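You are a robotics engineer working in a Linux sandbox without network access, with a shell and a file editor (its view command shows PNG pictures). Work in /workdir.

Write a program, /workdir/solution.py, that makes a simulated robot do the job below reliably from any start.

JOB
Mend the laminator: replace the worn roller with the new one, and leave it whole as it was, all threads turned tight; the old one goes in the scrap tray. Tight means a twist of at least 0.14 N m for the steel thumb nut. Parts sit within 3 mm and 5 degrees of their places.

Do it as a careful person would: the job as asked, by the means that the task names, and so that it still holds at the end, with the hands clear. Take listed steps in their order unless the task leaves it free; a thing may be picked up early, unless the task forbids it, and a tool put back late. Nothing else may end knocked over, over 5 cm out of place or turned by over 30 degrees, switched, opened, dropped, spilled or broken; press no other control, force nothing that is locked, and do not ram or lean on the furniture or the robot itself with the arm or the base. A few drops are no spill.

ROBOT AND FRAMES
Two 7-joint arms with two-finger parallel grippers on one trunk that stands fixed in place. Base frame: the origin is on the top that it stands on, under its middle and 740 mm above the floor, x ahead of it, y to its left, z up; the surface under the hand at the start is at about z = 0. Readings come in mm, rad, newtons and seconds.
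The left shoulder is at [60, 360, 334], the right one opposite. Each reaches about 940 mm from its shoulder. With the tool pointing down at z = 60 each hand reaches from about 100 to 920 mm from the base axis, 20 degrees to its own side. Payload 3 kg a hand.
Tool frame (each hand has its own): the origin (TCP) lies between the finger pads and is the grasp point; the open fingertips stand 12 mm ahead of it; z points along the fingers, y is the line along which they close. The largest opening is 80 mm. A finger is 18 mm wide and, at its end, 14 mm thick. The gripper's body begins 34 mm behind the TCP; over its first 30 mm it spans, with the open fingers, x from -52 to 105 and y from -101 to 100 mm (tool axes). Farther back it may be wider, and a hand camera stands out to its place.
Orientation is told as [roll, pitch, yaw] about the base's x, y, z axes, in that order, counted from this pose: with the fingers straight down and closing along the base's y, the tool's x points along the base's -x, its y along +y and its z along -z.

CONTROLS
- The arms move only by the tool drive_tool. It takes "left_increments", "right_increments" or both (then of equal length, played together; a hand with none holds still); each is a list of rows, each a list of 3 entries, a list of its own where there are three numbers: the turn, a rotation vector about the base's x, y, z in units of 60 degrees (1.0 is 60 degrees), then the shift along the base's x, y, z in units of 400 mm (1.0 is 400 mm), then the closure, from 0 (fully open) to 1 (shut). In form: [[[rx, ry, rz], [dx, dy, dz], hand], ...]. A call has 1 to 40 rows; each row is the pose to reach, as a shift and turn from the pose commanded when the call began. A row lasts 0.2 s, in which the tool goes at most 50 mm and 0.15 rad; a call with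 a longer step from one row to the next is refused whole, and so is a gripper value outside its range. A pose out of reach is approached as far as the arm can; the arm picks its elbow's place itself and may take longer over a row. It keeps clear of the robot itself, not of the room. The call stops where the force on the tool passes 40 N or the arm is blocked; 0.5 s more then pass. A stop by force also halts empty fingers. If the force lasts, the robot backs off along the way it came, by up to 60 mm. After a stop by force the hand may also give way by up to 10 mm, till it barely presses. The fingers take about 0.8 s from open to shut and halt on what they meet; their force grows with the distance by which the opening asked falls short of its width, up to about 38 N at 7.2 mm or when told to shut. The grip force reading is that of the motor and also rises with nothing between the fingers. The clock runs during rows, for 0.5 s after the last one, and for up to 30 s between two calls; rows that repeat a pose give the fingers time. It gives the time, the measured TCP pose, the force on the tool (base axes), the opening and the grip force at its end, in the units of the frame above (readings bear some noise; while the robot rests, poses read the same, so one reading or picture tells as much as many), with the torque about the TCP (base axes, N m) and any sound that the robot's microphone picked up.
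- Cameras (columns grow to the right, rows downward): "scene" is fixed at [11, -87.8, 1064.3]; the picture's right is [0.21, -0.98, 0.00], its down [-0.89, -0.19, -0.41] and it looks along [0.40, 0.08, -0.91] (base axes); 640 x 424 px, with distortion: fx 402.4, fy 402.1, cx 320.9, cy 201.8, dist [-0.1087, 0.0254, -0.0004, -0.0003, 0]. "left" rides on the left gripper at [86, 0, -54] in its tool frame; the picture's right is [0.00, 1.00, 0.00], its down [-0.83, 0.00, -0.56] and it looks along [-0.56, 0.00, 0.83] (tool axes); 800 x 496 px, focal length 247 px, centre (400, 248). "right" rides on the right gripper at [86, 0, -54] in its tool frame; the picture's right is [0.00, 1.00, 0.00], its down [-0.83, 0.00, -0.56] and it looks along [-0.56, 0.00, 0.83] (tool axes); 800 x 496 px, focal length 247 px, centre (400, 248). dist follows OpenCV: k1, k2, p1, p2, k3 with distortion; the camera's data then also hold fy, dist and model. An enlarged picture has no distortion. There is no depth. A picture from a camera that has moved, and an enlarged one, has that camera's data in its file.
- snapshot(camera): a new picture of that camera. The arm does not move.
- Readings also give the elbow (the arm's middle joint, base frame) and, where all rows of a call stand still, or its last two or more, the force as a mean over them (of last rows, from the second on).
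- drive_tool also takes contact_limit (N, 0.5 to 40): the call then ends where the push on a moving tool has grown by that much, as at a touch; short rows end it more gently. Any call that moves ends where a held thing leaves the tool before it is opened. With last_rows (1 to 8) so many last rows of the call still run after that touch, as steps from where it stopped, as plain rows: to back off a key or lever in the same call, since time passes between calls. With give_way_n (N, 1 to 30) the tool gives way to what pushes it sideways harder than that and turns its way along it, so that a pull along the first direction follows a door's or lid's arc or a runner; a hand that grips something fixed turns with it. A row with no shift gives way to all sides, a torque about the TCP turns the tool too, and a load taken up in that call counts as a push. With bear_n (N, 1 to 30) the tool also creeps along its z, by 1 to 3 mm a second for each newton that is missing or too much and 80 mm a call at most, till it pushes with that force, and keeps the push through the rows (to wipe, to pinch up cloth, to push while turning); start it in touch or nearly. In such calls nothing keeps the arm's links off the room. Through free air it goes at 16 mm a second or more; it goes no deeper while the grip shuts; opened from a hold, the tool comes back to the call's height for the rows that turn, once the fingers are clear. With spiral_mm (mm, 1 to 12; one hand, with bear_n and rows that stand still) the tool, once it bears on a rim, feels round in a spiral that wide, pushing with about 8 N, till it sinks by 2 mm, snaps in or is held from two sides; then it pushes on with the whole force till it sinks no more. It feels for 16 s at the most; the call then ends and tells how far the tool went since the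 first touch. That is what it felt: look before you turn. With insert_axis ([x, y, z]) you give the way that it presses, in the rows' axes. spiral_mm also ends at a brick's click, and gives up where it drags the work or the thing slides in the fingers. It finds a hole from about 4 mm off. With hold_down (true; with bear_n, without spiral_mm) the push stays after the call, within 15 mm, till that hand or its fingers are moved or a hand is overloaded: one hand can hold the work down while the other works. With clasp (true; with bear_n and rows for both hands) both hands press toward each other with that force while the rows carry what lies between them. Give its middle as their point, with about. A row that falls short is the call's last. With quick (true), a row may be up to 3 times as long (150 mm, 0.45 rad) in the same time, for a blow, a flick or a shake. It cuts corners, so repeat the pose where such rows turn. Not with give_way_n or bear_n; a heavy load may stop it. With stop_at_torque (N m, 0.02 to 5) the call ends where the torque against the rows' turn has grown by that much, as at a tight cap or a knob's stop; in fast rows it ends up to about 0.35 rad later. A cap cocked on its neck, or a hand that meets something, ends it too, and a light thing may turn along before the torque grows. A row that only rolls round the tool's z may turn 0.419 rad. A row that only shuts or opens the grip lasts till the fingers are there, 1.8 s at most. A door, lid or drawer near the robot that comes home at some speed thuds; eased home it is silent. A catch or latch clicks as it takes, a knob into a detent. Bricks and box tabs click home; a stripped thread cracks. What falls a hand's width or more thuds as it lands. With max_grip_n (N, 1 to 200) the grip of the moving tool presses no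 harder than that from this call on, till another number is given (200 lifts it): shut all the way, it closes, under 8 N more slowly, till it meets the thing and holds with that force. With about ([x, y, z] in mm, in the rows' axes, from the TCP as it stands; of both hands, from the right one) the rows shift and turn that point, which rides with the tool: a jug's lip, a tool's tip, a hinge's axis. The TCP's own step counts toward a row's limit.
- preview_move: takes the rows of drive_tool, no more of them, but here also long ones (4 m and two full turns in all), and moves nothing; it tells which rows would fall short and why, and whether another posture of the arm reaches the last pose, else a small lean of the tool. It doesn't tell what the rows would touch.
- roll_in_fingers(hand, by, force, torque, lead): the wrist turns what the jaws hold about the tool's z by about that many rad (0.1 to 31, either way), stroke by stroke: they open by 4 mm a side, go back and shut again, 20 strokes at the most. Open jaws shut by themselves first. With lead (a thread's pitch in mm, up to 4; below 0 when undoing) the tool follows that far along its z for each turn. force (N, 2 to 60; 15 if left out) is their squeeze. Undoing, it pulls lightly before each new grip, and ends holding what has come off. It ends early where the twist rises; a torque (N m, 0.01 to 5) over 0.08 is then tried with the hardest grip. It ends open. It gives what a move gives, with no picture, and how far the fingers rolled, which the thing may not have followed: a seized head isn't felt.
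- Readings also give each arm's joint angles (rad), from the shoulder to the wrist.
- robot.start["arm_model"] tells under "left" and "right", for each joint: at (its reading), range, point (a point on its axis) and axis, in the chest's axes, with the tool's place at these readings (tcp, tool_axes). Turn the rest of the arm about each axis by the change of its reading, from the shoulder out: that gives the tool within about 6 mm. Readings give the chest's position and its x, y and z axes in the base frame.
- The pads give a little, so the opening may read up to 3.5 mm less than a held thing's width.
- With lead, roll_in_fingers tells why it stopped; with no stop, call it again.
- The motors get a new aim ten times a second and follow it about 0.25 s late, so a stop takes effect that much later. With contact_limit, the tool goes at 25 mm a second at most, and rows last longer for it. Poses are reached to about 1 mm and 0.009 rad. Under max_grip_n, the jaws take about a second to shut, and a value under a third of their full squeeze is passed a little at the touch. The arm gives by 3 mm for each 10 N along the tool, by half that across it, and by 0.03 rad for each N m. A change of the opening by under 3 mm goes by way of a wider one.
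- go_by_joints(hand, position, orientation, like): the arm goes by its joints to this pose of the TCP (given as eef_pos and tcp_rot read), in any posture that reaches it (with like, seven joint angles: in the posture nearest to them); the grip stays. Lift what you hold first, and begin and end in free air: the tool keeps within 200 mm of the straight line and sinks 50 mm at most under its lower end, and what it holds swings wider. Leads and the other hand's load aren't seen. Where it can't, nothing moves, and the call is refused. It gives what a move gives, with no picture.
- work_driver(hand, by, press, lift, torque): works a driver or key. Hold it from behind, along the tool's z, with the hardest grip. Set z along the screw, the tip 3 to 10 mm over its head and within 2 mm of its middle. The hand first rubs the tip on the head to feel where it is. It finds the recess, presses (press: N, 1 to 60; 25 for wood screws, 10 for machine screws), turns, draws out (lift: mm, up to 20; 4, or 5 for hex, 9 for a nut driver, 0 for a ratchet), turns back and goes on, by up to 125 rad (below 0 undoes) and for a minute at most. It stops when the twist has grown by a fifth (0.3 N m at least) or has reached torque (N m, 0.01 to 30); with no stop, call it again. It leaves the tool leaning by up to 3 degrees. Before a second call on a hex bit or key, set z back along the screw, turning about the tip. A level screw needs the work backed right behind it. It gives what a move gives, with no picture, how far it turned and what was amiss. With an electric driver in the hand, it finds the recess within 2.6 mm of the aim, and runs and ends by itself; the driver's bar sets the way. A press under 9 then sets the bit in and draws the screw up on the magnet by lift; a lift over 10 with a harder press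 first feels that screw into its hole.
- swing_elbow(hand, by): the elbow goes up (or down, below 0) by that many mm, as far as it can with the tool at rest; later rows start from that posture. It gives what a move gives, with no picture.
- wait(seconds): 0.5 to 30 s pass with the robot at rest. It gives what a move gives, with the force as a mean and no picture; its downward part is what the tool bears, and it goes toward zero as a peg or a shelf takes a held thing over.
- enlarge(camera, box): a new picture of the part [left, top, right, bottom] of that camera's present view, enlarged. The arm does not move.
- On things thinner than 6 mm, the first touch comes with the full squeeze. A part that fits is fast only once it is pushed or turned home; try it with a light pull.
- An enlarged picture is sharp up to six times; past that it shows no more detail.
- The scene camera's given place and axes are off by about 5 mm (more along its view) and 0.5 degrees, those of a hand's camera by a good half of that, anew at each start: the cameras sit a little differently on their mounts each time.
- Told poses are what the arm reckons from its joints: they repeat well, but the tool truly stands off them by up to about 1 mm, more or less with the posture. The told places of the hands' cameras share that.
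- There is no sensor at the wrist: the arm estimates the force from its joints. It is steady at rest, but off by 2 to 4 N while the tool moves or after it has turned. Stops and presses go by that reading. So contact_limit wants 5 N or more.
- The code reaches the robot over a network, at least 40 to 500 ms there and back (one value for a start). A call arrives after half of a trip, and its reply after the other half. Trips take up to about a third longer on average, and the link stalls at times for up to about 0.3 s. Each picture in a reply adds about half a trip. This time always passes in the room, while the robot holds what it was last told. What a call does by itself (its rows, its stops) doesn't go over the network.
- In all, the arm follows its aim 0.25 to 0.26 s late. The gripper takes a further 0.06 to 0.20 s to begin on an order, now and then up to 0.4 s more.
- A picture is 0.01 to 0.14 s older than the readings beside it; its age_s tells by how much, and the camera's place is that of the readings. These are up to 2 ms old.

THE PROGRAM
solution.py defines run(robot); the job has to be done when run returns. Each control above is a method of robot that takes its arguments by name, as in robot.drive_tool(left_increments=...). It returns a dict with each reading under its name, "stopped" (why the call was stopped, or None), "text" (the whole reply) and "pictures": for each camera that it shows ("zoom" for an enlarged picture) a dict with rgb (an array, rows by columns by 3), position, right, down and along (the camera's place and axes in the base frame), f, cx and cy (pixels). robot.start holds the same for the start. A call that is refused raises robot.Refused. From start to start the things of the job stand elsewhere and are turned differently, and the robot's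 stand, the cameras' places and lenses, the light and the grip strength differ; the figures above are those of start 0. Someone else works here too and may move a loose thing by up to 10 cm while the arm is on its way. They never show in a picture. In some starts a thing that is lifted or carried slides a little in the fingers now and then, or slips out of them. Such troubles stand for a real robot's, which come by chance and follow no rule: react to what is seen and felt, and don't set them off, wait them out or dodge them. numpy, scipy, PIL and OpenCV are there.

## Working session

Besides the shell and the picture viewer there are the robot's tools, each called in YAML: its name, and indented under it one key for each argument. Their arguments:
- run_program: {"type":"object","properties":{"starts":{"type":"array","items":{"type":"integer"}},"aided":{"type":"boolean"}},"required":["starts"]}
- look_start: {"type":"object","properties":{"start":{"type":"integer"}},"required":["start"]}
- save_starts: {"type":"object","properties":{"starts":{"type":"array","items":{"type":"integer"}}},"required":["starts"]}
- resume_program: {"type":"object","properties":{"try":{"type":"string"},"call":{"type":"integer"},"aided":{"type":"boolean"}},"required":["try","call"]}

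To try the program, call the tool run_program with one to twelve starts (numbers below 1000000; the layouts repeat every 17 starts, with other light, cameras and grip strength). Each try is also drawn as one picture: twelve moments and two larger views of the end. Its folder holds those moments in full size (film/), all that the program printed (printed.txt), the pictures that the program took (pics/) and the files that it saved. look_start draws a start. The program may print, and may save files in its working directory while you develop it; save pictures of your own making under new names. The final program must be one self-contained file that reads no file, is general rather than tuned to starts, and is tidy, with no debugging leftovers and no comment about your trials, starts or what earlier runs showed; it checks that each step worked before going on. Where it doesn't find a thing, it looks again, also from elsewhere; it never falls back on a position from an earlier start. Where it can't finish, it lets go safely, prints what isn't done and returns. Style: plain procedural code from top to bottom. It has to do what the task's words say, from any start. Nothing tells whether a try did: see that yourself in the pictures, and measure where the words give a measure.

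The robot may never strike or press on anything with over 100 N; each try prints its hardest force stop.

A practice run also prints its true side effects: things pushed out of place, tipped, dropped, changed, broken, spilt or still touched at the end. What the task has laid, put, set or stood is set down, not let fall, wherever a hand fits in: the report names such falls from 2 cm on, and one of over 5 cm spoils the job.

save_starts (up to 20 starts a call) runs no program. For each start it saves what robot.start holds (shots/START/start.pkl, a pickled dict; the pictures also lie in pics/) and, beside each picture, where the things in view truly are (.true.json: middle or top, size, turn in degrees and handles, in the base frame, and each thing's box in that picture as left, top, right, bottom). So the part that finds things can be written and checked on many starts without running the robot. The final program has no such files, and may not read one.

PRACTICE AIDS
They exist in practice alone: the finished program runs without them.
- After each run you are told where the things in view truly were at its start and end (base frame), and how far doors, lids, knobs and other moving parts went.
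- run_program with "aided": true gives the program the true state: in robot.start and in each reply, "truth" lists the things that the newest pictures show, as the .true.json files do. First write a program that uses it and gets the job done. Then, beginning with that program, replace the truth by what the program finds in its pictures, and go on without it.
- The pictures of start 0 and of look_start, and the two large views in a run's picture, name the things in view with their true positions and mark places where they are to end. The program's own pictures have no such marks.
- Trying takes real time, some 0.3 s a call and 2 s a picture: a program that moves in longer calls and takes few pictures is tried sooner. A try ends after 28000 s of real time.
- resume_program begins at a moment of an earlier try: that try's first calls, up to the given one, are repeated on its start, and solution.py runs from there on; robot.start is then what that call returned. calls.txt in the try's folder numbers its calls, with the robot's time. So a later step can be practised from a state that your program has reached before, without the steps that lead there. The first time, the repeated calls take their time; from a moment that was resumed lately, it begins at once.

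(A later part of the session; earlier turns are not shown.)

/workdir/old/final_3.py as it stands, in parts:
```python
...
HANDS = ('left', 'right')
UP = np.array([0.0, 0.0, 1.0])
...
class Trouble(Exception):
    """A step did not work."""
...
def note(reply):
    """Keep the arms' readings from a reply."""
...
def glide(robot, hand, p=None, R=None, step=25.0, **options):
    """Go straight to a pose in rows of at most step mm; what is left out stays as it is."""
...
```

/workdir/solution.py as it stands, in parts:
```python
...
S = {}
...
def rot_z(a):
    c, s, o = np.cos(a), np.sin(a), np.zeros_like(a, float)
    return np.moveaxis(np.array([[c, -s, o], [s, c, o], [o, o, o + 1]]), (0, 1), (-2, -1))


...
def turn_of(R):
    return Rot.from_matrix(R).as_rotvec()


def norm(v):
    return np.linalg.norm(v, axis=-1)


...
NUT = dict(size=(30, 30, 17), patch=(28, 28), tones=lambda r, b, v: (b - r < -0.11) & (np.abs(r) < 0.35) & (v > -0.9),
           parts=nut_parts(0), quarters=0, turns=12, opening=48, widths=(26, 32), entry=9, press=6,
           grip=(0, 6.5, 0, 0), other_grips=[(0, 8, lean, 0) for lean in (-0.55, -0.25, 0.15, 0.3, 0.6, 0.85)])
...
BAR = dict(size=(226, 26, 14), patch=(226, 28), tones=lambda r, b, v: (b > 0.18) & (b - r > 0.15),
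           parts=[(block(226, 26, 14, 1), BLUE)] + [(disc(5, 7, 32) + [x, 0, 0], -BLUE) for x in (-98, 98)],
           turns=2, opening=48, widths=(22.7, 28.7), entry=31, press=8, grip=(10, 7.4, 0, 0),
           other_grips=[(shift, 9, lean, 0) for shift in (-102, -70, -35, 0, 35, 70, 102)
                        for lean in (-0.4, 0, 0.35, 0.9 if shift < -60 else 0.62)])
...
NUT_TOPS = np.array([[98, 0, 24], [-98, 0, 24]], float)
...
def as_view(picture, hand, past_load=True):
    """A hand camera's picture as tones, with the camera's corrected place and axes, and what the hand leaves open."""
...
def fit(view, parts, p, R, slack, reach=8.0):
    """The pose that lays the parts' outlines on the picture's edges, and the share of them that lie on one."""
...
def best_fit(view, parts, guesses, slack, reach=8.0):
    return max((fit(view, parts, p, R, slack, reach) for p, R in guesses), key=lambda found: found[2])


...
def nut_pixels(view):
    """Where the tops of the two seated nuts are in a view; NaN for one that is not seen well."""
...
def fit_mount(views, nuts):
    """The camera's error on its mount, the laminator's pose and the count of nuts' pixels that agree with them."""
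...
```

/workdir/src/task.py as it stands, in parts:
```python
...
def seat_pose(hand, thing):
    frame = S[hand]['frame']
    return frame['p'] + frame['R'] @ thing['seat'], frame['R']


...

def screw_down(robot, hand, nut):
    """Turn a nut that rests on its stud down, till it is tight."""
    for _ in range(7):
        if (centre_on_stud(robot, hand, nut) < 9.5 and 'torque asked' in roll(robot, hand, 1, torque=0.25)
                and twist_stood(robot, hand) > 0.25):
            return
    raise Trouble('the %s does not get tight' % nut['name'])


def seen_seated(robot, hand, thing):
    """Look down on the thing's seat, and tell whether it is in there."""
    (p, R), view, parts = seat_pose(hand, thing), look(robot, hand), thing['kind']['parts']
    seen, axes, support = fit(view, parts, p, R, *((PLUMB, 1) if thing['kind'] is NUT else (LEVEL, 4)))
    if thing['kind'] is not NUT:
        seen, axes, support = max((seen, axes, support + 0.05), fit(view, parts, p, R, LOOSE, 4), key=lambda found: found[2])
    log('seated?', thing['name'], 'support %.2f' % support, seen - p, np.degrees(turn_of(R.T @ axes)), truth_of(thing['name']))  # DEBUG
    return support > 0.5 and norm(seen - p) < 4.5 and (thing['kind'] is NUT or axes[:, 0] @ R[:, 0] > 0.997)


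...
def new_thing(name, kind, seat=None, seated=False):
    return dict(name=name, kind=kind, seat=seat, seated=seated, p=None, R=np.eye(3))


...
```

```bash
cd /workdir; sed -n 372,394p solution.py; cat > meas.py <<'E'
import sys,json,glob,os,pickle,numpy as np
from PIL import Image
import importlib.util
sp=importlib.util.spec_from_file_location('s','old/final_3.py'); s=importlib.util.module_from_spec(sp); sp.loader.exec_module(s)
CAM=np.array([[0,1,0],[-0.83,0,-0.56],[-0.56,0,0.83]],float); CAM/=np.linalg.norm(CAM,axis=1)[:,None]
def load(path,hand,width=48):
    j=json.load(open(path[:-4]+'.json')); j['rgb']=np.array(Image.open(path).convert('RGB'))
    A=np.array([j['right'],j['down'],j['along']]).T
    R=A@CAM; p=np.array(j['position'])-R@[86,0,-54]
    s.S[hand].update(p=p,R=R,width=width,holds=None)
    return s.as_view(j,hand)
def go(d,cx,cy,verbose=True):
    for h in s.HANDS: s.S[h]=dict(mount=np.zeros(6),bench_tones=np.zeros(3,np.float32))
    s.S['frame']=dict(kind=s.MACHINE,p=np.array([cx,cy,101.]),R=s.rot_z(np.pi/2))
    for hand in s.HANDS:
        fs=sorted(glob.glob(d+'/pics/*_%s.png'%hand)); cal=[]
        for f in fs:
            v=load(f,hand,80); p=s.S[hand]['p']
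            if abs(p[2]-215)<2 and np.hypot(p[0]-cx,p[1]-cy)<150 and len(cal)<4: cal.append(v)
        m,fr,n=s.fit_mount(cal,np.array([s.nut_pixels(v) for v in cal]))
        s.S[hand]['mount']=m
        for f in fs:
            v=load(f,hand); p=s.S[hand]['p']
            if p[2]<180 and np.hypot(p[0]-cx,p[1]-cy)<110:
                b,R,sup=s.fit(v,s.BAR['parts'][:1],fr['p'],fr['R'],np.array([1,1,3,0.02,0.02,0.02]),1.5)
                tops=fr['p']+s.NUT_TOPS@fr['R'].T; t=min(tops,key=lambda t:np.linalg.norm(t-p))-8.5*s.UP
                nn,_,ns=s.best_fit(v,s.NUT['parts'],[(t+z*s.UP,fr['R']) for z in (0,3,6,9)],s.PLUMB,0.5)
                nf,_,nfs=s.fit(v,s.NUT['parts'],t,fr['R'],s.PLUMB,1)
                print(os.path.basename(f),'tcp',p.round(1),'bar',(b-fr['p']).round(2),np.degrees(s.turn_of(fr['R'].T@R)).round(1),'%.2f'%sup,'| nut %.2f %.2f'%(nn[2]-t[2],ns),'| %.2f %.2f'%(nf[2]-t[2],nfs))
if __name__=='__main__': go(sys.argv[1],float(sys.argv[2]),float(sys.argv[3]))
E
(python3 meas.py runs/043_start199 319 -230 > m1.txt 2>&1 &  python3 meas.py runs/042_start182 319 -230 > m2.txt 2>&1 & python3 meas.py runs/043_start200 319 -130 > m3.txt 2>&1; wait); for i in 1 2 3; do cat m$i.txt; echo; done
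```

```text
    rubber = np.r_[disc(17, -59.5, 36), disc(17, 59.5, 36)][:, [2, 0, 1]]
    return [(rubber, tint)] + [(block(14, 38, depth, 1) + [x, 0, 19 - depth / 2], DARK) for x in (-75, 75)]


# A picture's tones are the logarithms of red / green, blue / green and brightness, less those of the bench.
# A kind of thing has a size, a patch of telling tones to search for, and convex parts (corners, and the tint that
# is stronger inside than outside, or ANY for any edge) whose outlines give its exact pose. Its plain grip is a
# shift towards the camera, a height over its middle and a lean; other_grips add a tilt and serve in cramped places.
# It goes into its seat from entry mm above, pressed with press N. NUTS are a nut upright, on its rim and on its head.
BLUE, YELLOW, RED, DARK, ANY = np.array([[0, 1, 0], [0.3, -1, 0], [1, 0, 0], [0, 0, -1], [0, 0, 0]], float)
NUT = dict(size=(30, 30, 17), patch=(28, 28), tones=lambda r, b, v: (b - r < -0.11) & (np.abs(r) < 0.35) & (v > -0.9),
           parts=nut_parts(0), quarters=0, turns=12, opening=48, widths=(26, 32), entry=9, press=6,
           grip=(0, 6.5, 0, 0), other_grips=[(0, 8, lean, 0) for lean in (-0.55, -0.25, 0.15, 0.3, 0.6, 0.85)])
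NUTS = (NUT,
        dict(NUT, size=(17, 30, 30), parts=nut_parts(1), quarters=1, turns=1, widths=(13, 34), grip=(8.5, 2.5, -0.6, 0),
             other_grips=[(0, 2.5, lean, 0) for lean in (-0.55, -0.25, 0, 0.3, 0.6, 0.85)]),
        dict(NUT, parts=nut_parts(2), quarters=2, grip=(2.5, 8.5, -0.6, 0),
             other_grips=[(0, 8, lean, 0) for lean in (-0.25, 0, 0.3, 0.6, 0.85)]))
BAR = dict(size=(226, 26, 14), patch=(226, 28), tones=lambda r, b, v: (b > 0.18) & (b - r > 0.15),
           parts=[(block(226, 26, 14, 1), BLUE)] + [(disc(5, 7, 32) + [x, 0, 0], -BLUE) for x in (-98, 98)],
           turns=2, opening=48, widths=(22.7, 28.7), entry=31, press=8, grip=(10, 7.4, 0, 0),
           other_grips=[(shift, 9, lean, 0) for shift in (-102, -70, -35, 0, 35, 70, 102)
                        for lean in (-0.4, 0, 0.35, 0.9 if shift < -60 else 0.62)])
083_left.png tcp [ 318.2 -132.1  123. ] bar [-1.34  0.02  1.98] [-1.6  1.1 -0.9] 0.88 | nut 0.48 0.91 | 0.28 0.90
087_left.png tcp [ 319.5 -131.6  127.4] bar [-0.09 -2.97  1.94] [ 1.4  0.9 -0.2] 0.88 | nut 3.15 0.95 | 2.87 0.93
091_left.png tcp [ 319.4 -132.   131.4] bar [-0.18 -1.54  2.01] [ 0.7  1.  -0.3] 0.90 | nut 6.13 0.97 | -0.19 0.31
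095_left.png tcp [ 319.5 -131.   133.6] bar [-0.28  1.25  2.1 ] [ 0.7  1.  -0.3] 0.88 | nut 7.69 0.96 | 1.10 0.31
132_left.png tcp [ 320.  -327.5  123.4] bar [-2.64  1.1   1.07] [-0.8 -0.5  0.7] 0.88 | nut 0.20 0.96 | 0.24 0.96
136_left.png tcp [ 319.  -327.8  127.7] bar [-2.38 -0.2   0.75] [-0.4  0.1  0.3] 0.67 | nut 2.90 0.94 | 2.82 0.94
140_left.png tcp [ 318.6 -328.2  132.4] bar [-2.69 -0.52  0.96] [-0.6 -0.   0.4] 0.67 | nut 6.11 0.94 | -0.71 0.31
276_left.png tcp [ 318.4 -229.8  174.1] bar [ 3.1  -0.49 -3.01] [0.2 0.6 0. ] 0.02 | nut -0.13 0.40 | -0.29 0.35
284_left.png tcp [ 318.9 -231.8  170.8] bar [ 3.3   0.65 -3.25] [ 0.3 -0.3  0.2] 0.04 | nut -5.49 0.06 | -4.31 0.06
308_left.png tcp [ 319.3 -219.6  174.4] bar [-1.8  -1.77  0.18] [-0.1  0.2 -0.8] 0.03 | nut -0.35 0.40 | 0.14 0.38
315_left.png tcp [ 318.2 -219.3  173.8] bar [-0.52  0.56  0.57] [ 0.  -0.2 -0.1] 0.90 | nut -16.66 0.38 | -16.82 0.38
337_left.png tcp [ 318.2 -130.8  173.7] bar [-2.22  1.58  2.92] [-0.8 -1.   0.8] 0.96 | nut -5.70 0.23 | -5.39 0.24
342_left.png tcp [ 318.8 -131.   131.1] bar [-1.41  1.94  1.68] [-1.9 -0.3  0.7] 0.87 | nut 7.92 0.90 | 0.96 0.31
346_left.png tcp [ 319.6 -131.6  123. ] bar [-2.03 -0.97 -0.39] [ 0.2  0.3 -0.3] 0.88 | nut 2.03 0.95 | 1.98 0.96
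357_left.png tcp [ 320.  -121.2  173.9] bar [-1.47 -0.24  1.56] [ 0.3  0.2 -0.9] 0.71 | nut -0.57 0.97 | -0.51 0.97
380_left.png tcp [ 319.9 -327.9  173.8] bar [-0.22 -0.45  1.81] [ 0.3 -0.8 -0.7] 1.00 | nut -3.55 0.25 | -2.53 0.24
386_left.png tcp [ 319.1 -327.7  130.9] bar [ 0.11 -1.66  0.99] [ 0.9  0.6 -0.7] 0.83 | nut 8.08 0.98 | 1.30 0.34
390_left.png tcp [ 318.9 -327.1  122.7] bar [-2.05 -1.06  2.28] [-0.3 -2.3 -0.4] 0.66 | nut 3.18 0.97 | 3.12 0.97
405_left.png tcp [ 318.7 -326.9  174. ] bar [0.45 1.49 3.91] [-0.5 -0.3 -0.6] 0.73 | nut 1.29 0.99 | 1.09 0.99

082_left.png tcp [ 318.7 -133.1  122.8] bar [-1.22  0.41  0.66] [-1.8 -0.9  0.7] 0.78 | nut 0.48 0.97 | 0.48 0.96
086_left.png tcp [ 319.5 -131.4  126.5] bar [ 0.01 -4.8   1.53] [ 1.7  0.5 -0.1] 0.91 | nut 3.33 0.97 | 3.16 0.98
090_left.png tcp [ 319.2 -132.   130.2] bar [-0.19 -2.56  1.59] [ 0.8  0.3 -0.1] 0.89 | nut 6.39 0.98 | -0.61 0.43
094_left.png tcp [ 319.4 -131.5  132.2] bar [-0.11 -0.45  1.77] [ 1.   0.4 -0.1] 0.90 | nut 8.16 0.96 | 0.58 0.40
130_left.png tcp [ 318.9 -327.5  122.5] bar [-0.4   1.11  2.07] [ 0.  -0.5  0.1] 0.84 | nut 0.28 0.98 | 0.28 0.98
134_left.png tcp [ 319.3 -328.   126.5] bar [-0.74 -1.13  1.25] [0.1 0.1 0.2] 0.67 | nut 3.35 0.94 | 3.27 0.93
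138_left.png tcp [ 319.3 -328.   130. ] bar [-1.31 -1.39  1.24] [-0.2  0.3  0.3] 0.68 | nut 6.60 0.98 | 0.29 0.36
269_left.png tcp [ 318.3 -230.5  173.8] bar [0.06 1.44 0.94] [-0.1 -1.  -1.1] 0.21 | nut 9.87 0.50 | -0.15 0.49
276_left.png tcp [ 318.8 -228.7  174. ] bar [ 3.92  0.16 -5.14] [ 0.4 -0.6  0.8] 0.14 | nut -1.16 0.37 | -0.91 0.36
298_left.png tcp [ 318.9 -240.   173.8] bar [-0.74 -0.07 -1.61] [ 0.  -0.4 -0.2] 0.02 | nut -7.01 0.58 | -12.32 0.49
306_left.png tcp [ 318.2 -237.6  171.2] bar [0.11 1.27 1.49] [ 1.2  0.4 -0.5] 0.97 | nut -6.12 0.38 | -12.53 0.40
327_left.png tcp [ 318.8 -132.1  174. ] bar [-1.16  1.75  0.3 ] [ 0.3 -1.2 -0.7] 0.87 | nut 1.91 0.37 | 1.68 0.35
333_left.png tcp [ 319.1 -131.9  131. ] bar [-1.32  2.05  1.79] [-0.   0.  -0.8] 0.72 | nut 8.00 0.99 | 0.97 0.39
337_left.png tcp [ 319.5 -131.6  128. ] bar [ 0.02 -3.94  1.57] [ 1.8  0.4 -0.6] 0.89 | nut 3.97 0.96 | 3.99 0.96
341_left.png tcp [ 319.1 -132.   123.1] bar [-0.29 -0.27  1.82] [ 0.1  0.2 -0.6] 0.79 | nut 1.18 0.99 | 0.97 0.99
351_left.png tcp [ 319.1 -131.5  174. ] bar [ 2.08 -0.47  4.07] [-0.5  1.  -0.1] 0.85 | nut 1.93 0.96 | 1.88 0.96
374_left.png tcp [ 318.8 -328.   174. ] bar [-0.52  1.88  2.73] [ 0.6 -0.5 -0.4] 1.00 | nut -0.47 0.30 | -0.99 0.30
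379_left.png tcp [ 318.5 -326.6  130.8] bar [-0.61  1.87  2.03] [-0.6 -0.4 -0.4] 0.89 | nut 7.72 0.97 | 1.09 0.35
383_left.png tcp [ 319.5 -327.8  125.3] bar [0.68 0.59 1.71] [ 0.2 -1.1 -0.4] 0.66 | nut 4.39 0.97 | 4.46 0.97
386_left.png tcp [ 319.4 -327.7  123.3] bar [0.45 0.56 1.75] [ 0.  -1.1 -0.4] 0.69 | nut 1.24 0.94 | 1.20 0.94
397_left.png tcp [ 319.2 -327.4  174.4] bar [ 3.44 -0.28  3.81] [ 1.2  0.9 -0.2] 0.78 | nut 0.34 1.00 | 0.35 1.00

080_left.png tcp [320.  -32.2 123.3] bar [-3.11 -0.6   1.61] [-1.6  1.6 -1.7] 0.90 | nut 0.43 0.94 | 0.45 0.94
085_left.png tcp [319.6 -31.6 125.6] bar [-1.43 -1.97  1.81] [ 0.1  0.4 -0.3] 0.86 | nut 2.82 0.97 | 2.66 0.96
089_left.png tcp [319.1 -31.9 129.3] bar [-2.15 -0.93  2.15] [-0.1  0.9 -0.7] 0.87 | nut 5.95 0.97 | -0.14 0.35
122_left.png tcp [ 320.  -228.7  122.7] bar [-1.17  2.04  1.68] [-0.4  0.1 -0.2] 0.82 | nut 0.58 0.97 | 0.57 0.97
126_left.png tcp [ 319.5 -227.5  126.2] bar [-1.11 -1.02  1.13] [ 0.5 -0.5  0.4] 0.76 | nut 2.83 0.97 | 2.78 0.97
130_left.png tcp [ 319.4 -227.6  129.3] bar [-1.11 -1.13  1.44] [ 0.4 -0.5  0.4] 0.74 | nut 6.14 0.97 | 0.37 0.31
231_left.png tcp [ 319.5 -130.7  173.7] bar [ 1.15 -1.13 -1.56] [ 0.   0.3 -1.9] 0.05 | nut 2.53 0.44 | 1.88 0.39
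239_left.png tcp [ 319.2 -126.2  170.8] bar [ 3.37  1.12 -0.88] [ 0.2  0.  -0.4] 0.02 | nut -4.53 0.33 | -4.10 0.33
262_left.png tcp [ 319.6 -120.4  174. ] bar [-1.96  1.77  0.82] [-0.1  0.  -0.9] 0.03 | nut -1.32 0.31 | -1.32 0.31
270_left.png tcp [ 317.2 -118.9  171.3] bar [-0.    0.73  0.95] [-0.1 -0.6  0.7] 0.93 | nut -8.29 0.31 | -12.38 0.34
291_left.png tcp [319.6 -32.5 173.9] bar [-2.14  1.77  2.49] [ 0.3  0.2 -0. ] 0.87 | nut 0.63 0.21 | 0.54 0.21
297_left.png tcp [319.3 -32.1 130.5] bar [-2.37  2.03  2.29] [ 0.3  0.7 -0.1] 0.68 | nut 8.01 0.97 | 0.95 0.38
301_left.png tcp [319.1 -32.1 127.3] bar [-0.62 -2.2   1.36] [0.6 0.5 0.4] 0.88 | nut 3.60 0.97 | 3.65 0.97
305_left.png tcp [319.3 -32.2 123.5] bar [-0.36 -3.66  1.11] [0.6 0.5 0.5] 0.87 | nut 0.24 0.99 | 0.26 0.99
315_left.png tcp [318.8 -32.  173.7] bar [ 2.72 -0.49  4.5 ] [0.1 1.2 1.1] 0.87 | nut 1.71 0.97 | 1.22 0.97
339_left.png tcp [ 319.6 -228.5  173.7] bar [-1.    2.01  2.25] [ 0.5 -0.6  0.9] 1.00 | nut -3.66 0.24 | -1.16 0.19
344_left.png tcp [ 319.3 -228.   130.8] bar [-1.54  2.78  1.9 ] [-0.2 -0.3  0.8] 0.87 | nut 7.67 0.99 | 1.28 0.38
348_left.png tcp [ 319.5 -228.1  125.7] bar [-0.04 -0.19  0.87] [ 0.5 -0.2  0.7] 0.78 | nut 3.81 0.95 | 3.77 0.95
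352_left.png tcp [ 319.2 -228.3  122.9] bar [-0.48 -0.02  1.03] [ 0.6 -0.4  0.9] 0.76 | nut 0.72 0.97 | 0.71 0.97
362_left.png tcp [ 319.1 -227.6  174.2] bar [ 2.77 -0.1   2.52] [0.5 1.2 1. ] 0.75 | nut 0.97 0.99 | 0.58 0.98
```

```bash
cd /workdir; python3 - <<'E'
import glob
for d in sorted(glob.glob('runs/04[23]_*')):
    L=[l.split() for l in open(d+'/calls.txt')]
    out=[(int(l[0]),round(float(l[1])-float(L[i-1][1]))) for i,l in enumerate(L) if i and l[3]=='drive_tool' and float(l[1])-float(L[i-1][1])>4.9 and int(l[0])>150]
    print(d[5:],out)
E
```

```text
042_start180 [(305, 20), (333, 19)]
042_start181 [(178, 7), (207, 7), (218, 8), (245, 19), (273, 5), (315, 7)]
042_start182 [(238, 11), (266, 19), (294, 6), (337, 5)]
042_start183 [(163, 5), (205, 8), (233, 19), (262, 6), (308, 8)]
042_start184 [(234, 13)]
042_start185 [(218, 16), (247, 19), (297, 8), (317, 7), (391, 5), (423, 7), (432, 6)]
042_start186 [(193, 17), (220, 19), (248, 5)]
042_start187 [(188, 20), (215, 19), (243, 5), (287, 18)]
042_start188 [(185, 7), (248, 7), (276, 14), (305, 18), (346, 5)]
042_start189 [(163, 7), (185, 7), (197, 22), (225, 19), (254, 17), (286, 7)]
042_start190 [(195, 5), (222, 19), (250, 6), (292, 7)]
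042_start191 [(211, 19), (240, 19)]
043_start192 [(192, 12), (221, 19), (249, 15), (292, 12)]
043_start193 [(207, 20), (236, 19), (266, 18), (308, 18)]
043_start194 [(206, 8), (235, 8), (265, 6), (306, 5)]
043_start195 [(195, 8), (224, 8), (255, 5), (318, 5)]
043_start196 [(198, 7), (215, 7), (224, 7), (267, 19), (286, 7), (300, 18)]
043_start197 [(258, 21), (285, 19), (313, 6), (356, 5)]
043_start198 [(183, 7), (214, 7), (223, 20), (252, 19), (280, 5), (322, 14)]
043_start199 [(245, 20), (275, 8), (303, 7), (344, 5)]
043_start200 [(203, 20), (232, 19), (260, 5), (304, 7)]
043_start201 [(204, 20), (233, 19), (261, 5), (305, 6)]
```

```bash
cd /workdir; cat > solution.py <<'E'
import numpy as np

def row(rz=0.0, d=(0, 0, 0), c=0.0):
    return [[0, 0, rz / (np.pi / 3)], [x / 400 for x in d], c]

def show(robot, tag):
    r = robot.snapshot(camera='left')
    print(tag, r['left_eef_pos'], r['left_ft_force'], [(t.get('centre'), t.get('yaw'), t.get('foot_top_z')) for t in r.get('truth', []) if 'nut' in t['name']])

def run(robot):
    print(robot.start['text'][:900])
    show(robot, 'start')
    robot.drive_tool(left_increments=[row(d=(0, 0, 4), c=0.4)] * 2)
    robot.drive_tool(left_increments=[row(c=1)], max_grip_n=200)
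    r = robot.wait(seconds=0.5)
    rest = r['left_wrist_torque'][2]
    out = []
    for k in range(6):
        robot.drive_tool(left_increments=[row(rz=-0.05, c=1)])
        r = robot.wait(seconds=0.5)
        out.append((round(r['left_tcp_rot'][2], 3), round(r['left_wrist_torque'][2] - rest, 3)))
        if out[-1][1] > 0.3:
            break
    print('tightening', out)
    robot.drive_tool(left_increments=[row(c=0.4)])
    show(robot, 'after steps')
    r = robot.roll_in_fingers(hand='left', by=31, force=20, lead=1.25, torque=0.25)
    print(r['stopped'], r['text'][:700])
    show(robot, 'after roll')
E
```

```text
(no output)
```

resume_program:
  try: "043_start199"
  call: 360
  aided: true

```text
start 199: the program crashed; ended at 1357 s after 1 calls; force stops 0; side effects: none; picture: runs/045_start199/film.png
truly, at the start (base frame, mm): roller middle [212.0, -525.0, 19.0], turned 18.0 degrees; pressure bar middle [319.0, -230.0, 101.0], turned -90.0 degrees; steel thumb nut middle [319.0, -132.0, 117.0], turned -90.0 degrees; steel thumb nut middle [319.0, -328.0, 117.0], turned -90.0 degrees; worn roller middle [319.0, -230.0, 75.0], turned -90.0 degrees; scrap top [213.0, -13.0, 4.0], turned -124.0 degrees; leaflet middle [602.0, -276.0, 133.0], turned -73.0 degrees
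truly, at the end (base frame, mm): roller middle [319.0, -230.0, 75.0], turned 90.0 degrees; pressure bar middle [319.0, -231.0, 101.0], turned -90.0 degrees; steel thumb nut middle [319.0, -328.0, 118.0], turned 28.0 degrees; worn roller middle [218.0, 3.0, 23.0], turned -124.0 degrees; scrap top [213.0, -13.0, 4.0], turned -124.0 degrees; leaflet middle [602.0, -276.0, 133.0], turned -73.0 degrees; scrap tray middle [213.0, -13.0, 18.0], turned -124.0 degrees
clock: 1356.7
left_eef_pos: [319.1, -326.7, 120.6]
left_tcp_rot: [0.0, 0.0, -1.878]
left_ft_force: [0.2, 0.1, 1.0]
left_mean force: [0.56, 1.38, 0.83]
left_wrist_torque: [-0.01, -0.03, 0.02]
left_width: 47.9
left_finger_force: 0.1
left_joint angles: [0.974, 0.853, 0.319, 1.374, -0.295, 0.96, -0.518]
left_elbow: [201.2, 106.1, 483.0]
right_eef_pos: [400.0, -329.1, 519.8]
right_tcp_rot: [-0.002, 0.548, -0.005]
right_ft_force: [-0.8, 0.4, 2.1]
right_mean force: [-0.72, 0.82, 2.12]
right_wrist_torque: [-0.05, -0.59, 0.34]
right_width: 80.0
right_finger_force: 0.0
right_joint angles: [0.499, -0.311, -0.358, 1.861, -0.012, 2.114, 0.187]
right_elbow: [53.1, -397.1, 658.9]
left joints allow a turn about the tool's z of: [3.316, -2.967]
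chest position: [0.1, -0.0, 334.0]
chest axes: [[1.0, 0.0, 0.0], [0.0, 1.0, 0.0], [0.0, 0.0, 1.0]]
Traceback (most recent call last):
  File "solution.py", line 12, in run
    show(robot, 'start')
    ~~~~^^^^^^^^^^^^^^^^
  File "solution.py", line 8, in show
    print(tag, r['left_eef_pos'], r['left_ft_force'], [(t.get('centre'), t.get('yaw'), t.get('foot_top_z')) for t in r.get('truth', []) if 'nut' in t['name']])
               ~^^^^^^^^^^^^^^^^
KeyError: 'left_eef_pos'
```

```bash
cd /workdir; cp old/final_3.py solution.py; cat final.sh; sed -n 262,368p solution.py; sed -n 1215,1230p solution.py
```

```text
#!/bin/sh
cd /workdir && cat src/arm.py src/move.py src/see.py src/survey.py src/task.py | grep -v '# DEBUG$' > solution.py && python3 -c "import solution"
    nodes = np.r_[spread, close, ends]
    first_end, numbers = len(nodes) - len(ends), np.arange(len(nodes))
    links = np.r_[nearest_links(nodes, numbers[:len(spread)], 24), nearest_links(nodes[:first_end], numbers[:first_end], 8),
                  np.c_[np.zeros(len(nodes) - len(spread), int), numbers[len(spread):]]]
    a, b = np.unique(np.sort(links, 1), axis=0).T
    toll, places = 1 + 0.2 * np.minimum(awkwardness(hand, nodes), 9), forward(hand, nodes)[0]
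    length = 0.1 + norm((nodes[a] - nodes[b]) * JOINT_WEIGHT) * (toll[a] + toll[b]) / 2 + norm(places[a] - places[b]) / 300
    usable, tried = np.ones(len(a), bool), set()
    for count in range(800):
        if count in (40, 80, 120):
            share, gaps = {40: 0.5, 80: 0.75, 120: 0.25}[count], np.minimum(clearance(hand, nodes), 22) - 2
            between = nodes[a[usable]] * (1 - share) + nodes[b[usable]] * share
            usable[usable] = clearance(hand, between) > np.minimum(gaps[a], gaps[b])[usable]
        graph = csr_matrix((length[usable], (a[usable], b[usable])), (len(nodes),) * 2)
        far, before = dijkstra(graph, directed=False, indices=0, return_predecessors=True)
        total = 0.5 * far[first_end:] + end_costs
        if not np.isfinite(total.min()):
            break
        path = [first_end + total.argmin()]
        while path[0]:
            path.insert(0, before[path[0]])
        clear = True
        for i, j in {(min(pair), max(pair)) for pair in zip(path, path[1:])} - tried:
            tried.add((i, j))
            if not straight_is_clear(hand, nodes[i], nodes[j]):
                usable[(a == i) & (b == j)] = clear = False
        if clear:
            return list(nodes[path[1:]]), path[-1] - first_end
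    return [], None


def hops_along(hand, path):
    """Cut the path's needless corners, draw the others in, then divide it into short hops."""
    corners = [S[hand]['q']]
    while path:
        k = next((k for k in range(len(path) - 1, 0, -1) if straight_is_clear(hand, corners[-1], path[k])), 0)
        corners, path = corners + [path[k]], path[k + 1:]
    for share in (0.8, 0.5, 0.5, 0.25, 0.25):
        for k in range(1, len(corners) - 1):
            a, b = corners[k - 1], corners[k + 1]
            line = np.linspace(a, b, 21)
            q = corners[k] + share * (line[norm((line - corners[k]) * JOINT_WEIGHT).argmin()] - corners[k])
            if roomy(hand, q[None])[0] and straight_is_clear(hand, a, q) and straight_is_clear(hand, q, b):
                corners[k] = q
    return [q for a, b in zip(corners, corners[1:])
            for q in np.linspace(a, b, 2 + int(np.abs((b - a) * JOINT_WEIGHT).max() / 0.55))[1:]]


def travel(robot, hand, goals):
    """Go through free air to the best of several goals; gives the number of the one reached."""
    ends, costs, numbers = goal_postures(hand, goals)
    for _ in range(5 if len(ends) else 0):
        few = np.argsort(costs + RNG.uniform(0, 3, len(costs)))[:600]
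        path, end = find_way(hand, ends[few], costs[few])
        hops, refusals = hops_along(hand, path), 0
        while hops and refusals < 3:
            p, R = forward(hand, hops[0])[:2]
            try:
                reply = note(robot.go_by_joints(hand=hand, position=p.tolist(), like=hops[0].tolist(),
                                                orientation=Rot.from_matrix(R @ DOWN).as_euler('xyz').tolist()))
            except robot.Refused:
                refusals += 1
                hops.insert(0, (S[hand]['q'] + hops[0]) / 2)
                continue
            if reply['stopped']:
                raise Trouble('the %s arm was stopped on its way: %s' % (hand, reply['stopped']))
            hops.pop(0)
            if not hops:
                return numbers[few[end]]
        costs[numbers == numbers[few[end]] if path else few] += 10
    raise Trouble('the %s arm found no clear way' % hand)


def glide(robot, hand, p=None, R=None, step=25.0, **options):
    """Go straight to a pose in rows of at most step mm; what is left out stays as it is."""
    arm = S[hand]
    shift = np.zeros(3) if p is None else p - arm['p']
    spin = np.zeros(3) if R is None else turn_of(R @ arm['R'].T)
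    n = int(min(40, max(1, np.ceil(norm(shift) / step), np.ceil(norm(spin) / 0.12))))
    rows = [[(spin * k / n / (np.pi / 3)).tolist(), (shift * k / n / 400).tolist(), arm['closure']] for k in range(1, n + 1)]
    reply = note(robot.drive_tool(**{hand + '_increments': rows}, **options))
    return reply


def jaws(robot, hand, width, **options):
    S[hand]['closure'] = float(np.clip(1 - width / 80, 0, 1))
    return glide(robot, hand, **options)


# ---------------------------------------------------------------- seeing

def disc(radius, z, n=48):
    a = np.linspace(0, 2 * np.pi, n, endpoint=False)
    return np.c_[radius * np.cos(a), radius * np.sin(a), np.full(n, z)]


def block(length, width, height, bevel):
    corners = np.array([[x, y, z] for x in (-1, 1) for y in (-1, 1) for z in (-1, 1)])
    return np.concatenate([corners * (np.divide([length, width, height], 2) - bevel * (1 - face)) for face in np.eye(3)])


def nut_parts(quarters):
    head, collar = np.r_[disc(15.1, -2.9), disc(15.2, 7.9), disc(14.7, 8.5)], np.r_[disc(9, -8.5), disc(9, -2.9)]
    parts = [(head, ANY), (disc(15, 8.4), ANY), (disc(4.1, 8.2), DARK),
             (collar, ANY), (disc(15, -2.8), ANY), (disc(8.8, -8.4), ANY), (disc(4.1, -8.2), DARK)]
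    return [(corners @ rot_y(quarters * np.pi / 2), tint) for corners, tint in parts]

def release(robot, hand, p, R):
    """Open the fingers round a thing that now rests at this pose."""
    thing = S[hand]['holds']
    thing.update(p=p, R=level(R))
    S[hand]['holds'] = None
    jaws(robot, hand, thing['kind']['opening'])


def rise(robot, hand):
    p = S[hand]['p']
    glide(robot, hand, np.maximum(p, hover_over(p)), step=15)
    if S[hand]['holds'] is None:
        jaws(robot, hand, 80)


def lay_down(robot, hand, p, R):
```

```bash
cd /workdir; cat > solution.py <<'E'
import numpy as np

def row(rz=0.0, d=(0, 0, 0), c=0.0):
    return [[0, 0, rz / (np.pi / 3)], [x / 400 for x in d], c]

def show(robot, tag):
    w = robot.wait(seconds=0.5)
    r = robot.snapshot(camera='left')
    print(tag, w['left_eef_pos'], w['left_ft_force'], [(t.get('centre'), t.get('yaw'), t.get('foot_top_z')) for t in r.get('truth', []) if 'nut' in t['name']])

def run(robot):
    show(robot, 'start')
    robot.drive_tool(left_increments=[row(d=(0, 0, 4), c=0.4)] * 2)
    robot.drive_tool(left_increments=[row(c=1)], max_grip_n=200)
    r = robot.wait(seconds=0.5)
    rest = r['left_wrist_torque'][2]
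    out = []
    for k in range(6):
        robot.drive_tool(left_increments=[row(rz=-0.05, c=1)])
        r = robot.wait(seconds=0.5)
        out.append((round(r['left_tcp_rot'][2], 3), round(r['left_wrist_torque'][2] - rest, 3)))
        if out[-1][1] > 0.3:
            break
    print('tightening', out)
    robot.drive_tool(left_increments=[row(c=0.4)])
    show(robot, 'after steps')
    r = robot.roll_in_fingers(hand='left', by=31, force=20, lead=1.25, torque=0.25)
    print(r['stopped'], '//', r['text'][:500], '//', r['text'][-300:])
    show(robot, 'after roll')
E
```

```text
(no output)
```

resume_program:
  try: "043_start199"
  call: 360
  aided: true

```text
start 199: the program ran to its end; ended at 1411 s after 23 calls; force stops 0; side effects: none; picture: runs/046_start199/film.png
truly, at the start (base frame, mm): roller middle [212.0, -525.0, 19.0], turned 18.0 degrees; pressure bar middle [319.0, -230.0, 101.0], turned -90.0 degrees; steel thumb nut middle [319.0, -132.0, 117.0], turned -90.0 degrees; steel thumb nut middle [319.0, -328.0, 117.0], turned -90.0 degrees; worn roller middle [319.0, -230.0, 75.0], turned -90.0 degrees; scrap top [213.0, -13.0, 4.0], turned -124.0 degrees; leaflet middle [602.0, -276.0, 133.0], turned -73.0 degrees
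truly, at the end (base frame, mm): roller middle [319.0, -230.0, 75.0], turned 90.0 degrees; pressure bar middle [319.0, -231.0, 101.0], turned -90.0 degrees; steel thumb nut middle [319.0, -132.0, 118.0], turned -53.0 degrees; steel thumb nut middle [319.0, -328.0, 117.0], turned 43.0 degrees; worn roller middle [218.0, 3.0, 23.0], turned -124.0 degrees; scrap top [213.0, -13.0, 4.0], turned -124.0 degrees; leaflet middle [602.0, -276.0, 133.0], turned -73.0 degrees; scrap tray middle [213.0, -13.0, 18.0], turned -124.0 degrees
start [319.1, -326.9, 120.8] [0.3, -0.1, 0.8] [([319.0, -328.0, 118.0], 28.0, [110.0, 127.0])]
tightening [(-1.929, -0.1), (-1.979, -0.07), (-2.028, -0.1), (-2.084, -0.06), (-2.128, -0.22), (-2.183, -0.07)]
after steps [319.4, -327.2, 124.6] [-1.4, 2.2, 1.2] [([319.0, -328.0, 118.0], 10.0, [109.0, 126.0])]
the twist at the wrist rose to the torque asked for // clock: 1408.7
left_eef_pos: [318.3, -327.4, 122.1]
left_tcp_rot: [-0.002, 0.009, 2.496]
left_ft_force: [-1.7, 2.1, 2.9]
left_mean force: [-1.65, 2.21, 3.02]
left_wrist_torque: [-0.34, -0.08, 0.06]
left_width: 44.3
left_finger_force: 0.1
left_joint angles: [0.766, 0.935, 0.623, 1.361, -0.59, 1.025, -2.286]
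left_elbow: [237.8, 120.9, 467.9]
right_eef_pos: [400.0, -329.1, 519.8]
right_tcp_rot: [-0.002, 0.548, -0.005]
right_ft_force: [0.1, 0.7, 2.9]
right_mean force: [-0.08, 0.79, 2.75]
right_wrist_ // right_joint angles: [0.499, -0.311, -0.358, 1.861, -0.012, 2.114, 0.187]
right_elbow: [53.1, -397.1, 658.9]
chest position: [0.1, -0.0, 334.0]
chest axes: [[1.0, 0.0, 0.0], [0.0, 1.0, 0.0], [0.0, 0.0, 1.0]]
fingers rolled: 5.096
strokes: 4
stopped: the twist at the wrist rose to the torque asked for
after roll [318.3, -327.4, 122.1] [-0.8, 2.4, 2.3] [([319.0, -132.0, 118.0], -53.0, [109.0, 126.0]), ([319.0, -328.0, 117.0], 43.0, [108.0, 125.0])]
```

```bash
cd /workdir; cp old/final_3.py solution.py
```

```text
(no output)
```

```bash
cd /workdir; ./final.sh; cmp solution.py old/final_3.py && echo src-matches
python3 - <<'E'
p='src/task.py'; t=open(p).read()
a=t.index('def screw_down('); b=t.index('def seen_seated(')
print(t[a:b])
new='''def screw_down(robot, hand, nut):
    """Turn a nut that rests on its stud down till it is tight. Near its seat it is gripped higher up, and anew
    before its twist is tried, since fingertips that meet the bar feel like a tight thread."""
    stopped = ''
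    for _ in range(9):
        height = centre_on_stud(robot, hand, nut)
        if height < 6:
            glide(robot, hand, S[hand]['p'] + 2.5 * UP)
        if 'torque asked' in stopped and height < 3 and twist_stood(robot, hand) > 0.25:
            return
        stopped = roll(robot, hand, 1, torque=0.25) if height < 9.5 else ''
    raise Trouble('the %s does not get tight' % nut['name'])


'''
open(p,'w').write(t[:a]+new+t[b:])
E
./final.sh; diff old/final_3.py solution.py; cp solution.py old/final_4.py; python3 lint.py | grep -v shadows
python3 - <<'E'
import glob,numpy as np
import meas
s=meas.s
for h in s.HANDS: s.S[h]=dict(mount=np.zeros(6),bench_tones=np.zeros(3,np.float32))
s.S['frame']=dict(kind=s.MACHINE,p=np.array([319,-230,101.]),R=s.rot_z(np.pi/2))
cal=[meas.load('runs/043_start199/pics/%s_left.png'%n,'left',80) for n in ('023','027','031','038')]
m,fr,n=s.fit_mount(cal,np.array([s.nut_pixels(v) for v in cal]))
t=open('old/final_4.py').read()
t=t[:t.index('def run(robot):')]+'''
_ts, _roll, _cs = twist_stood, roll, centre_on_stud
def twist_stood(robot, hand):
    v = _ts(robot, hand); print('twist', round(v, 2), 'tcp', S[hand]['p']); return v
def roll(robot, hand, way, **o):
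    v = _roll(robot, hand, way, **o); print('roll', v, 'tcp', S[hand]['p']); return v
def centre_on_stud(robot, hand, nut):
    v = _cs(robot, hand, nut); print('height', round(v, 2)); return v

def run(robot):
    for h in HANDS:
        S[h] = dict(closure=0.4, holds=None, mount=np.array(%r), bench_tones=np.zeros(3, np.float32))
    note(robot.wait(seconds=0.5))
    S['left']['frame'] = dict(p=np.array(%r), R=np.array(%r))
    nuts = [new_thing(name, NUT, top - 8.5 * UP, True) for name, top in zip(('first nut', 'second nut'), NUT_TOPS)]
    R0 = S['left']['R']
    screw_down(robot, 'left', nuts[1])
    glide(robot, 'left', S['left']['p'] + 50 * UP)
    glide(robot, 'left', seat_pose('left', nuts[0])[0] + 58 * UP, R0)
    glide(robot, 'left', seat_pose('left', nuts[0])[0] + 9 * UP)
    screw_down(robot, 'left', nuts[0])
    glide(robot, 'left', S['left']['p'] + 50 * UP)
    r = robot.snapshot(camera='right')
    print([(t.get('centre'), t.get('yaw'), t.get('foot_top_z')) for t in r.get('truth', []) if 'nut' in t['name']])
'''%(m.tolist(),fr['p'].tolist(),fr['R'].tolist())
open('solution.py','w').write(t); print(n,fr['p'])
E
```

```text
src-matches
def screw_down(robot, hand, nut):
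    """Turn a nut that rests on its stud down, till it is tight."""
    for _ in range(7):
        if (centre_on_stud(robot, hand, nut) < 9.5 and 'torque asked' in roll(robot, hand, 1, torque=0.25)
                and twist_stood(robot, hand) > 0.25):
            return
    raise Trouble('the %s does not get tight' % nut['name'])



1319,1322c1319,1326
<     """Turn a nut that rests on its stud down, till it is tight."""
<     for _ in range(7):
<         if (centre_on_stud(robot, hand, nut) < 9.5 and 'torque asked' in roll(robot, hand, 1, torque=0.25)
<                 and twist_stood(robot, hand) > 0.25):
---
>     """Turn a nut that rests on its stud down till it is tight. Near its seat it is gripped higher up, and anew
>     before its twist is tried, since fingertips that meet the bar feel like a tight thread."""
>     stopped = ''
>     for _ in range(9):
>         height = centre_on_stud(robot, hand, nut)
>         if height < 6:
>             glide(robot, hand, S[hand]['p'] + 2.5 * UP)
>         if 'torque asked' in stopped and height < 3 and twist_stood(robot, hand) > 0.25:
1323a1328
>         stopped = roll(robot, hand, 1, torque=0.25) if height < 9.5 else ''
unused globals {'run'}
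keys never read []
longest line 129
8 [ 319.05472077 -229.79393351  101.        ]
```

resume_program:
  try: "043_start199"
  call: 360
  aided: true

```text
start 199: the program ran to its end; ended at 1451 s after 30 calls; force stops 0; side effects: none; picture: runs/047_start199/film.png
truly, at the start (base frame, mm): roller middle [212.0, -525.0, 19.0], turned 18.0 degrees; pressure bar middle [319.0, -230.0, 101.0], turned -90.0 degrees; steel thumb nut middle [319.0, -132.0, 117.0], turned -90.0 degrees; steel thumb nut middle [319.0, -328.0, 117.0], turned -90.0 degrees; worn roller middle [319.0, -230.0, 75.0], turned -90.0 degrees; scrap top [213.0, -13.0, 4.0], turned -124.0 degrees; leaflet middle [602.0, -276.0, 133.0], turned -73.0 degrees
truly, at the end (base frame, mm): roller middle [319.0, -230.0, 75.0], turned 90.0 degrees; pressure bar middle [319.0, -231.0, 101.0], turned -90.0 degrees; steel thumb nut middle [319.0, -132.0, 117.0], turned 108.0 degrees; steel thumb nut middle [319.0, -328.0, 117.0], turned 43.0 degrees; worn roller middle [218.0, 3.0, 23.0], turned -124.0 degrees; scrap top [213.0, -13.0, 4.0], turned -124.0 degrees; scrap tray middle [213.0, -13.0, 18.0], turned -124.0 degrees; leaflet middle [602.0, -276.0, 133.0], turned -73.0 degrees
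height 1.34
roll the twist at the wrist rose to the torque asked for tcp [ 318.6 -327.7  123.9]
height -0.57
twist 0.52 tcp [ 319.5 -328.3  124.9]
height 0.47
roll the twist at the wrist rose to the torque asked for tcp [ 319.3 -131.2  124.6]
height -0.12
twist 0.45 tcp [ 318.3 -131.6  125. ]
[([319.0, -132.0, 117.0], 108.0, [108.0, 125.0]), ([319.0, -328.0, 117.0], 43.0, [108.0, 125.0])]
```

```bash
cd /workdir; cp old/final_4.py solution.py
```

```text
(no output)
```

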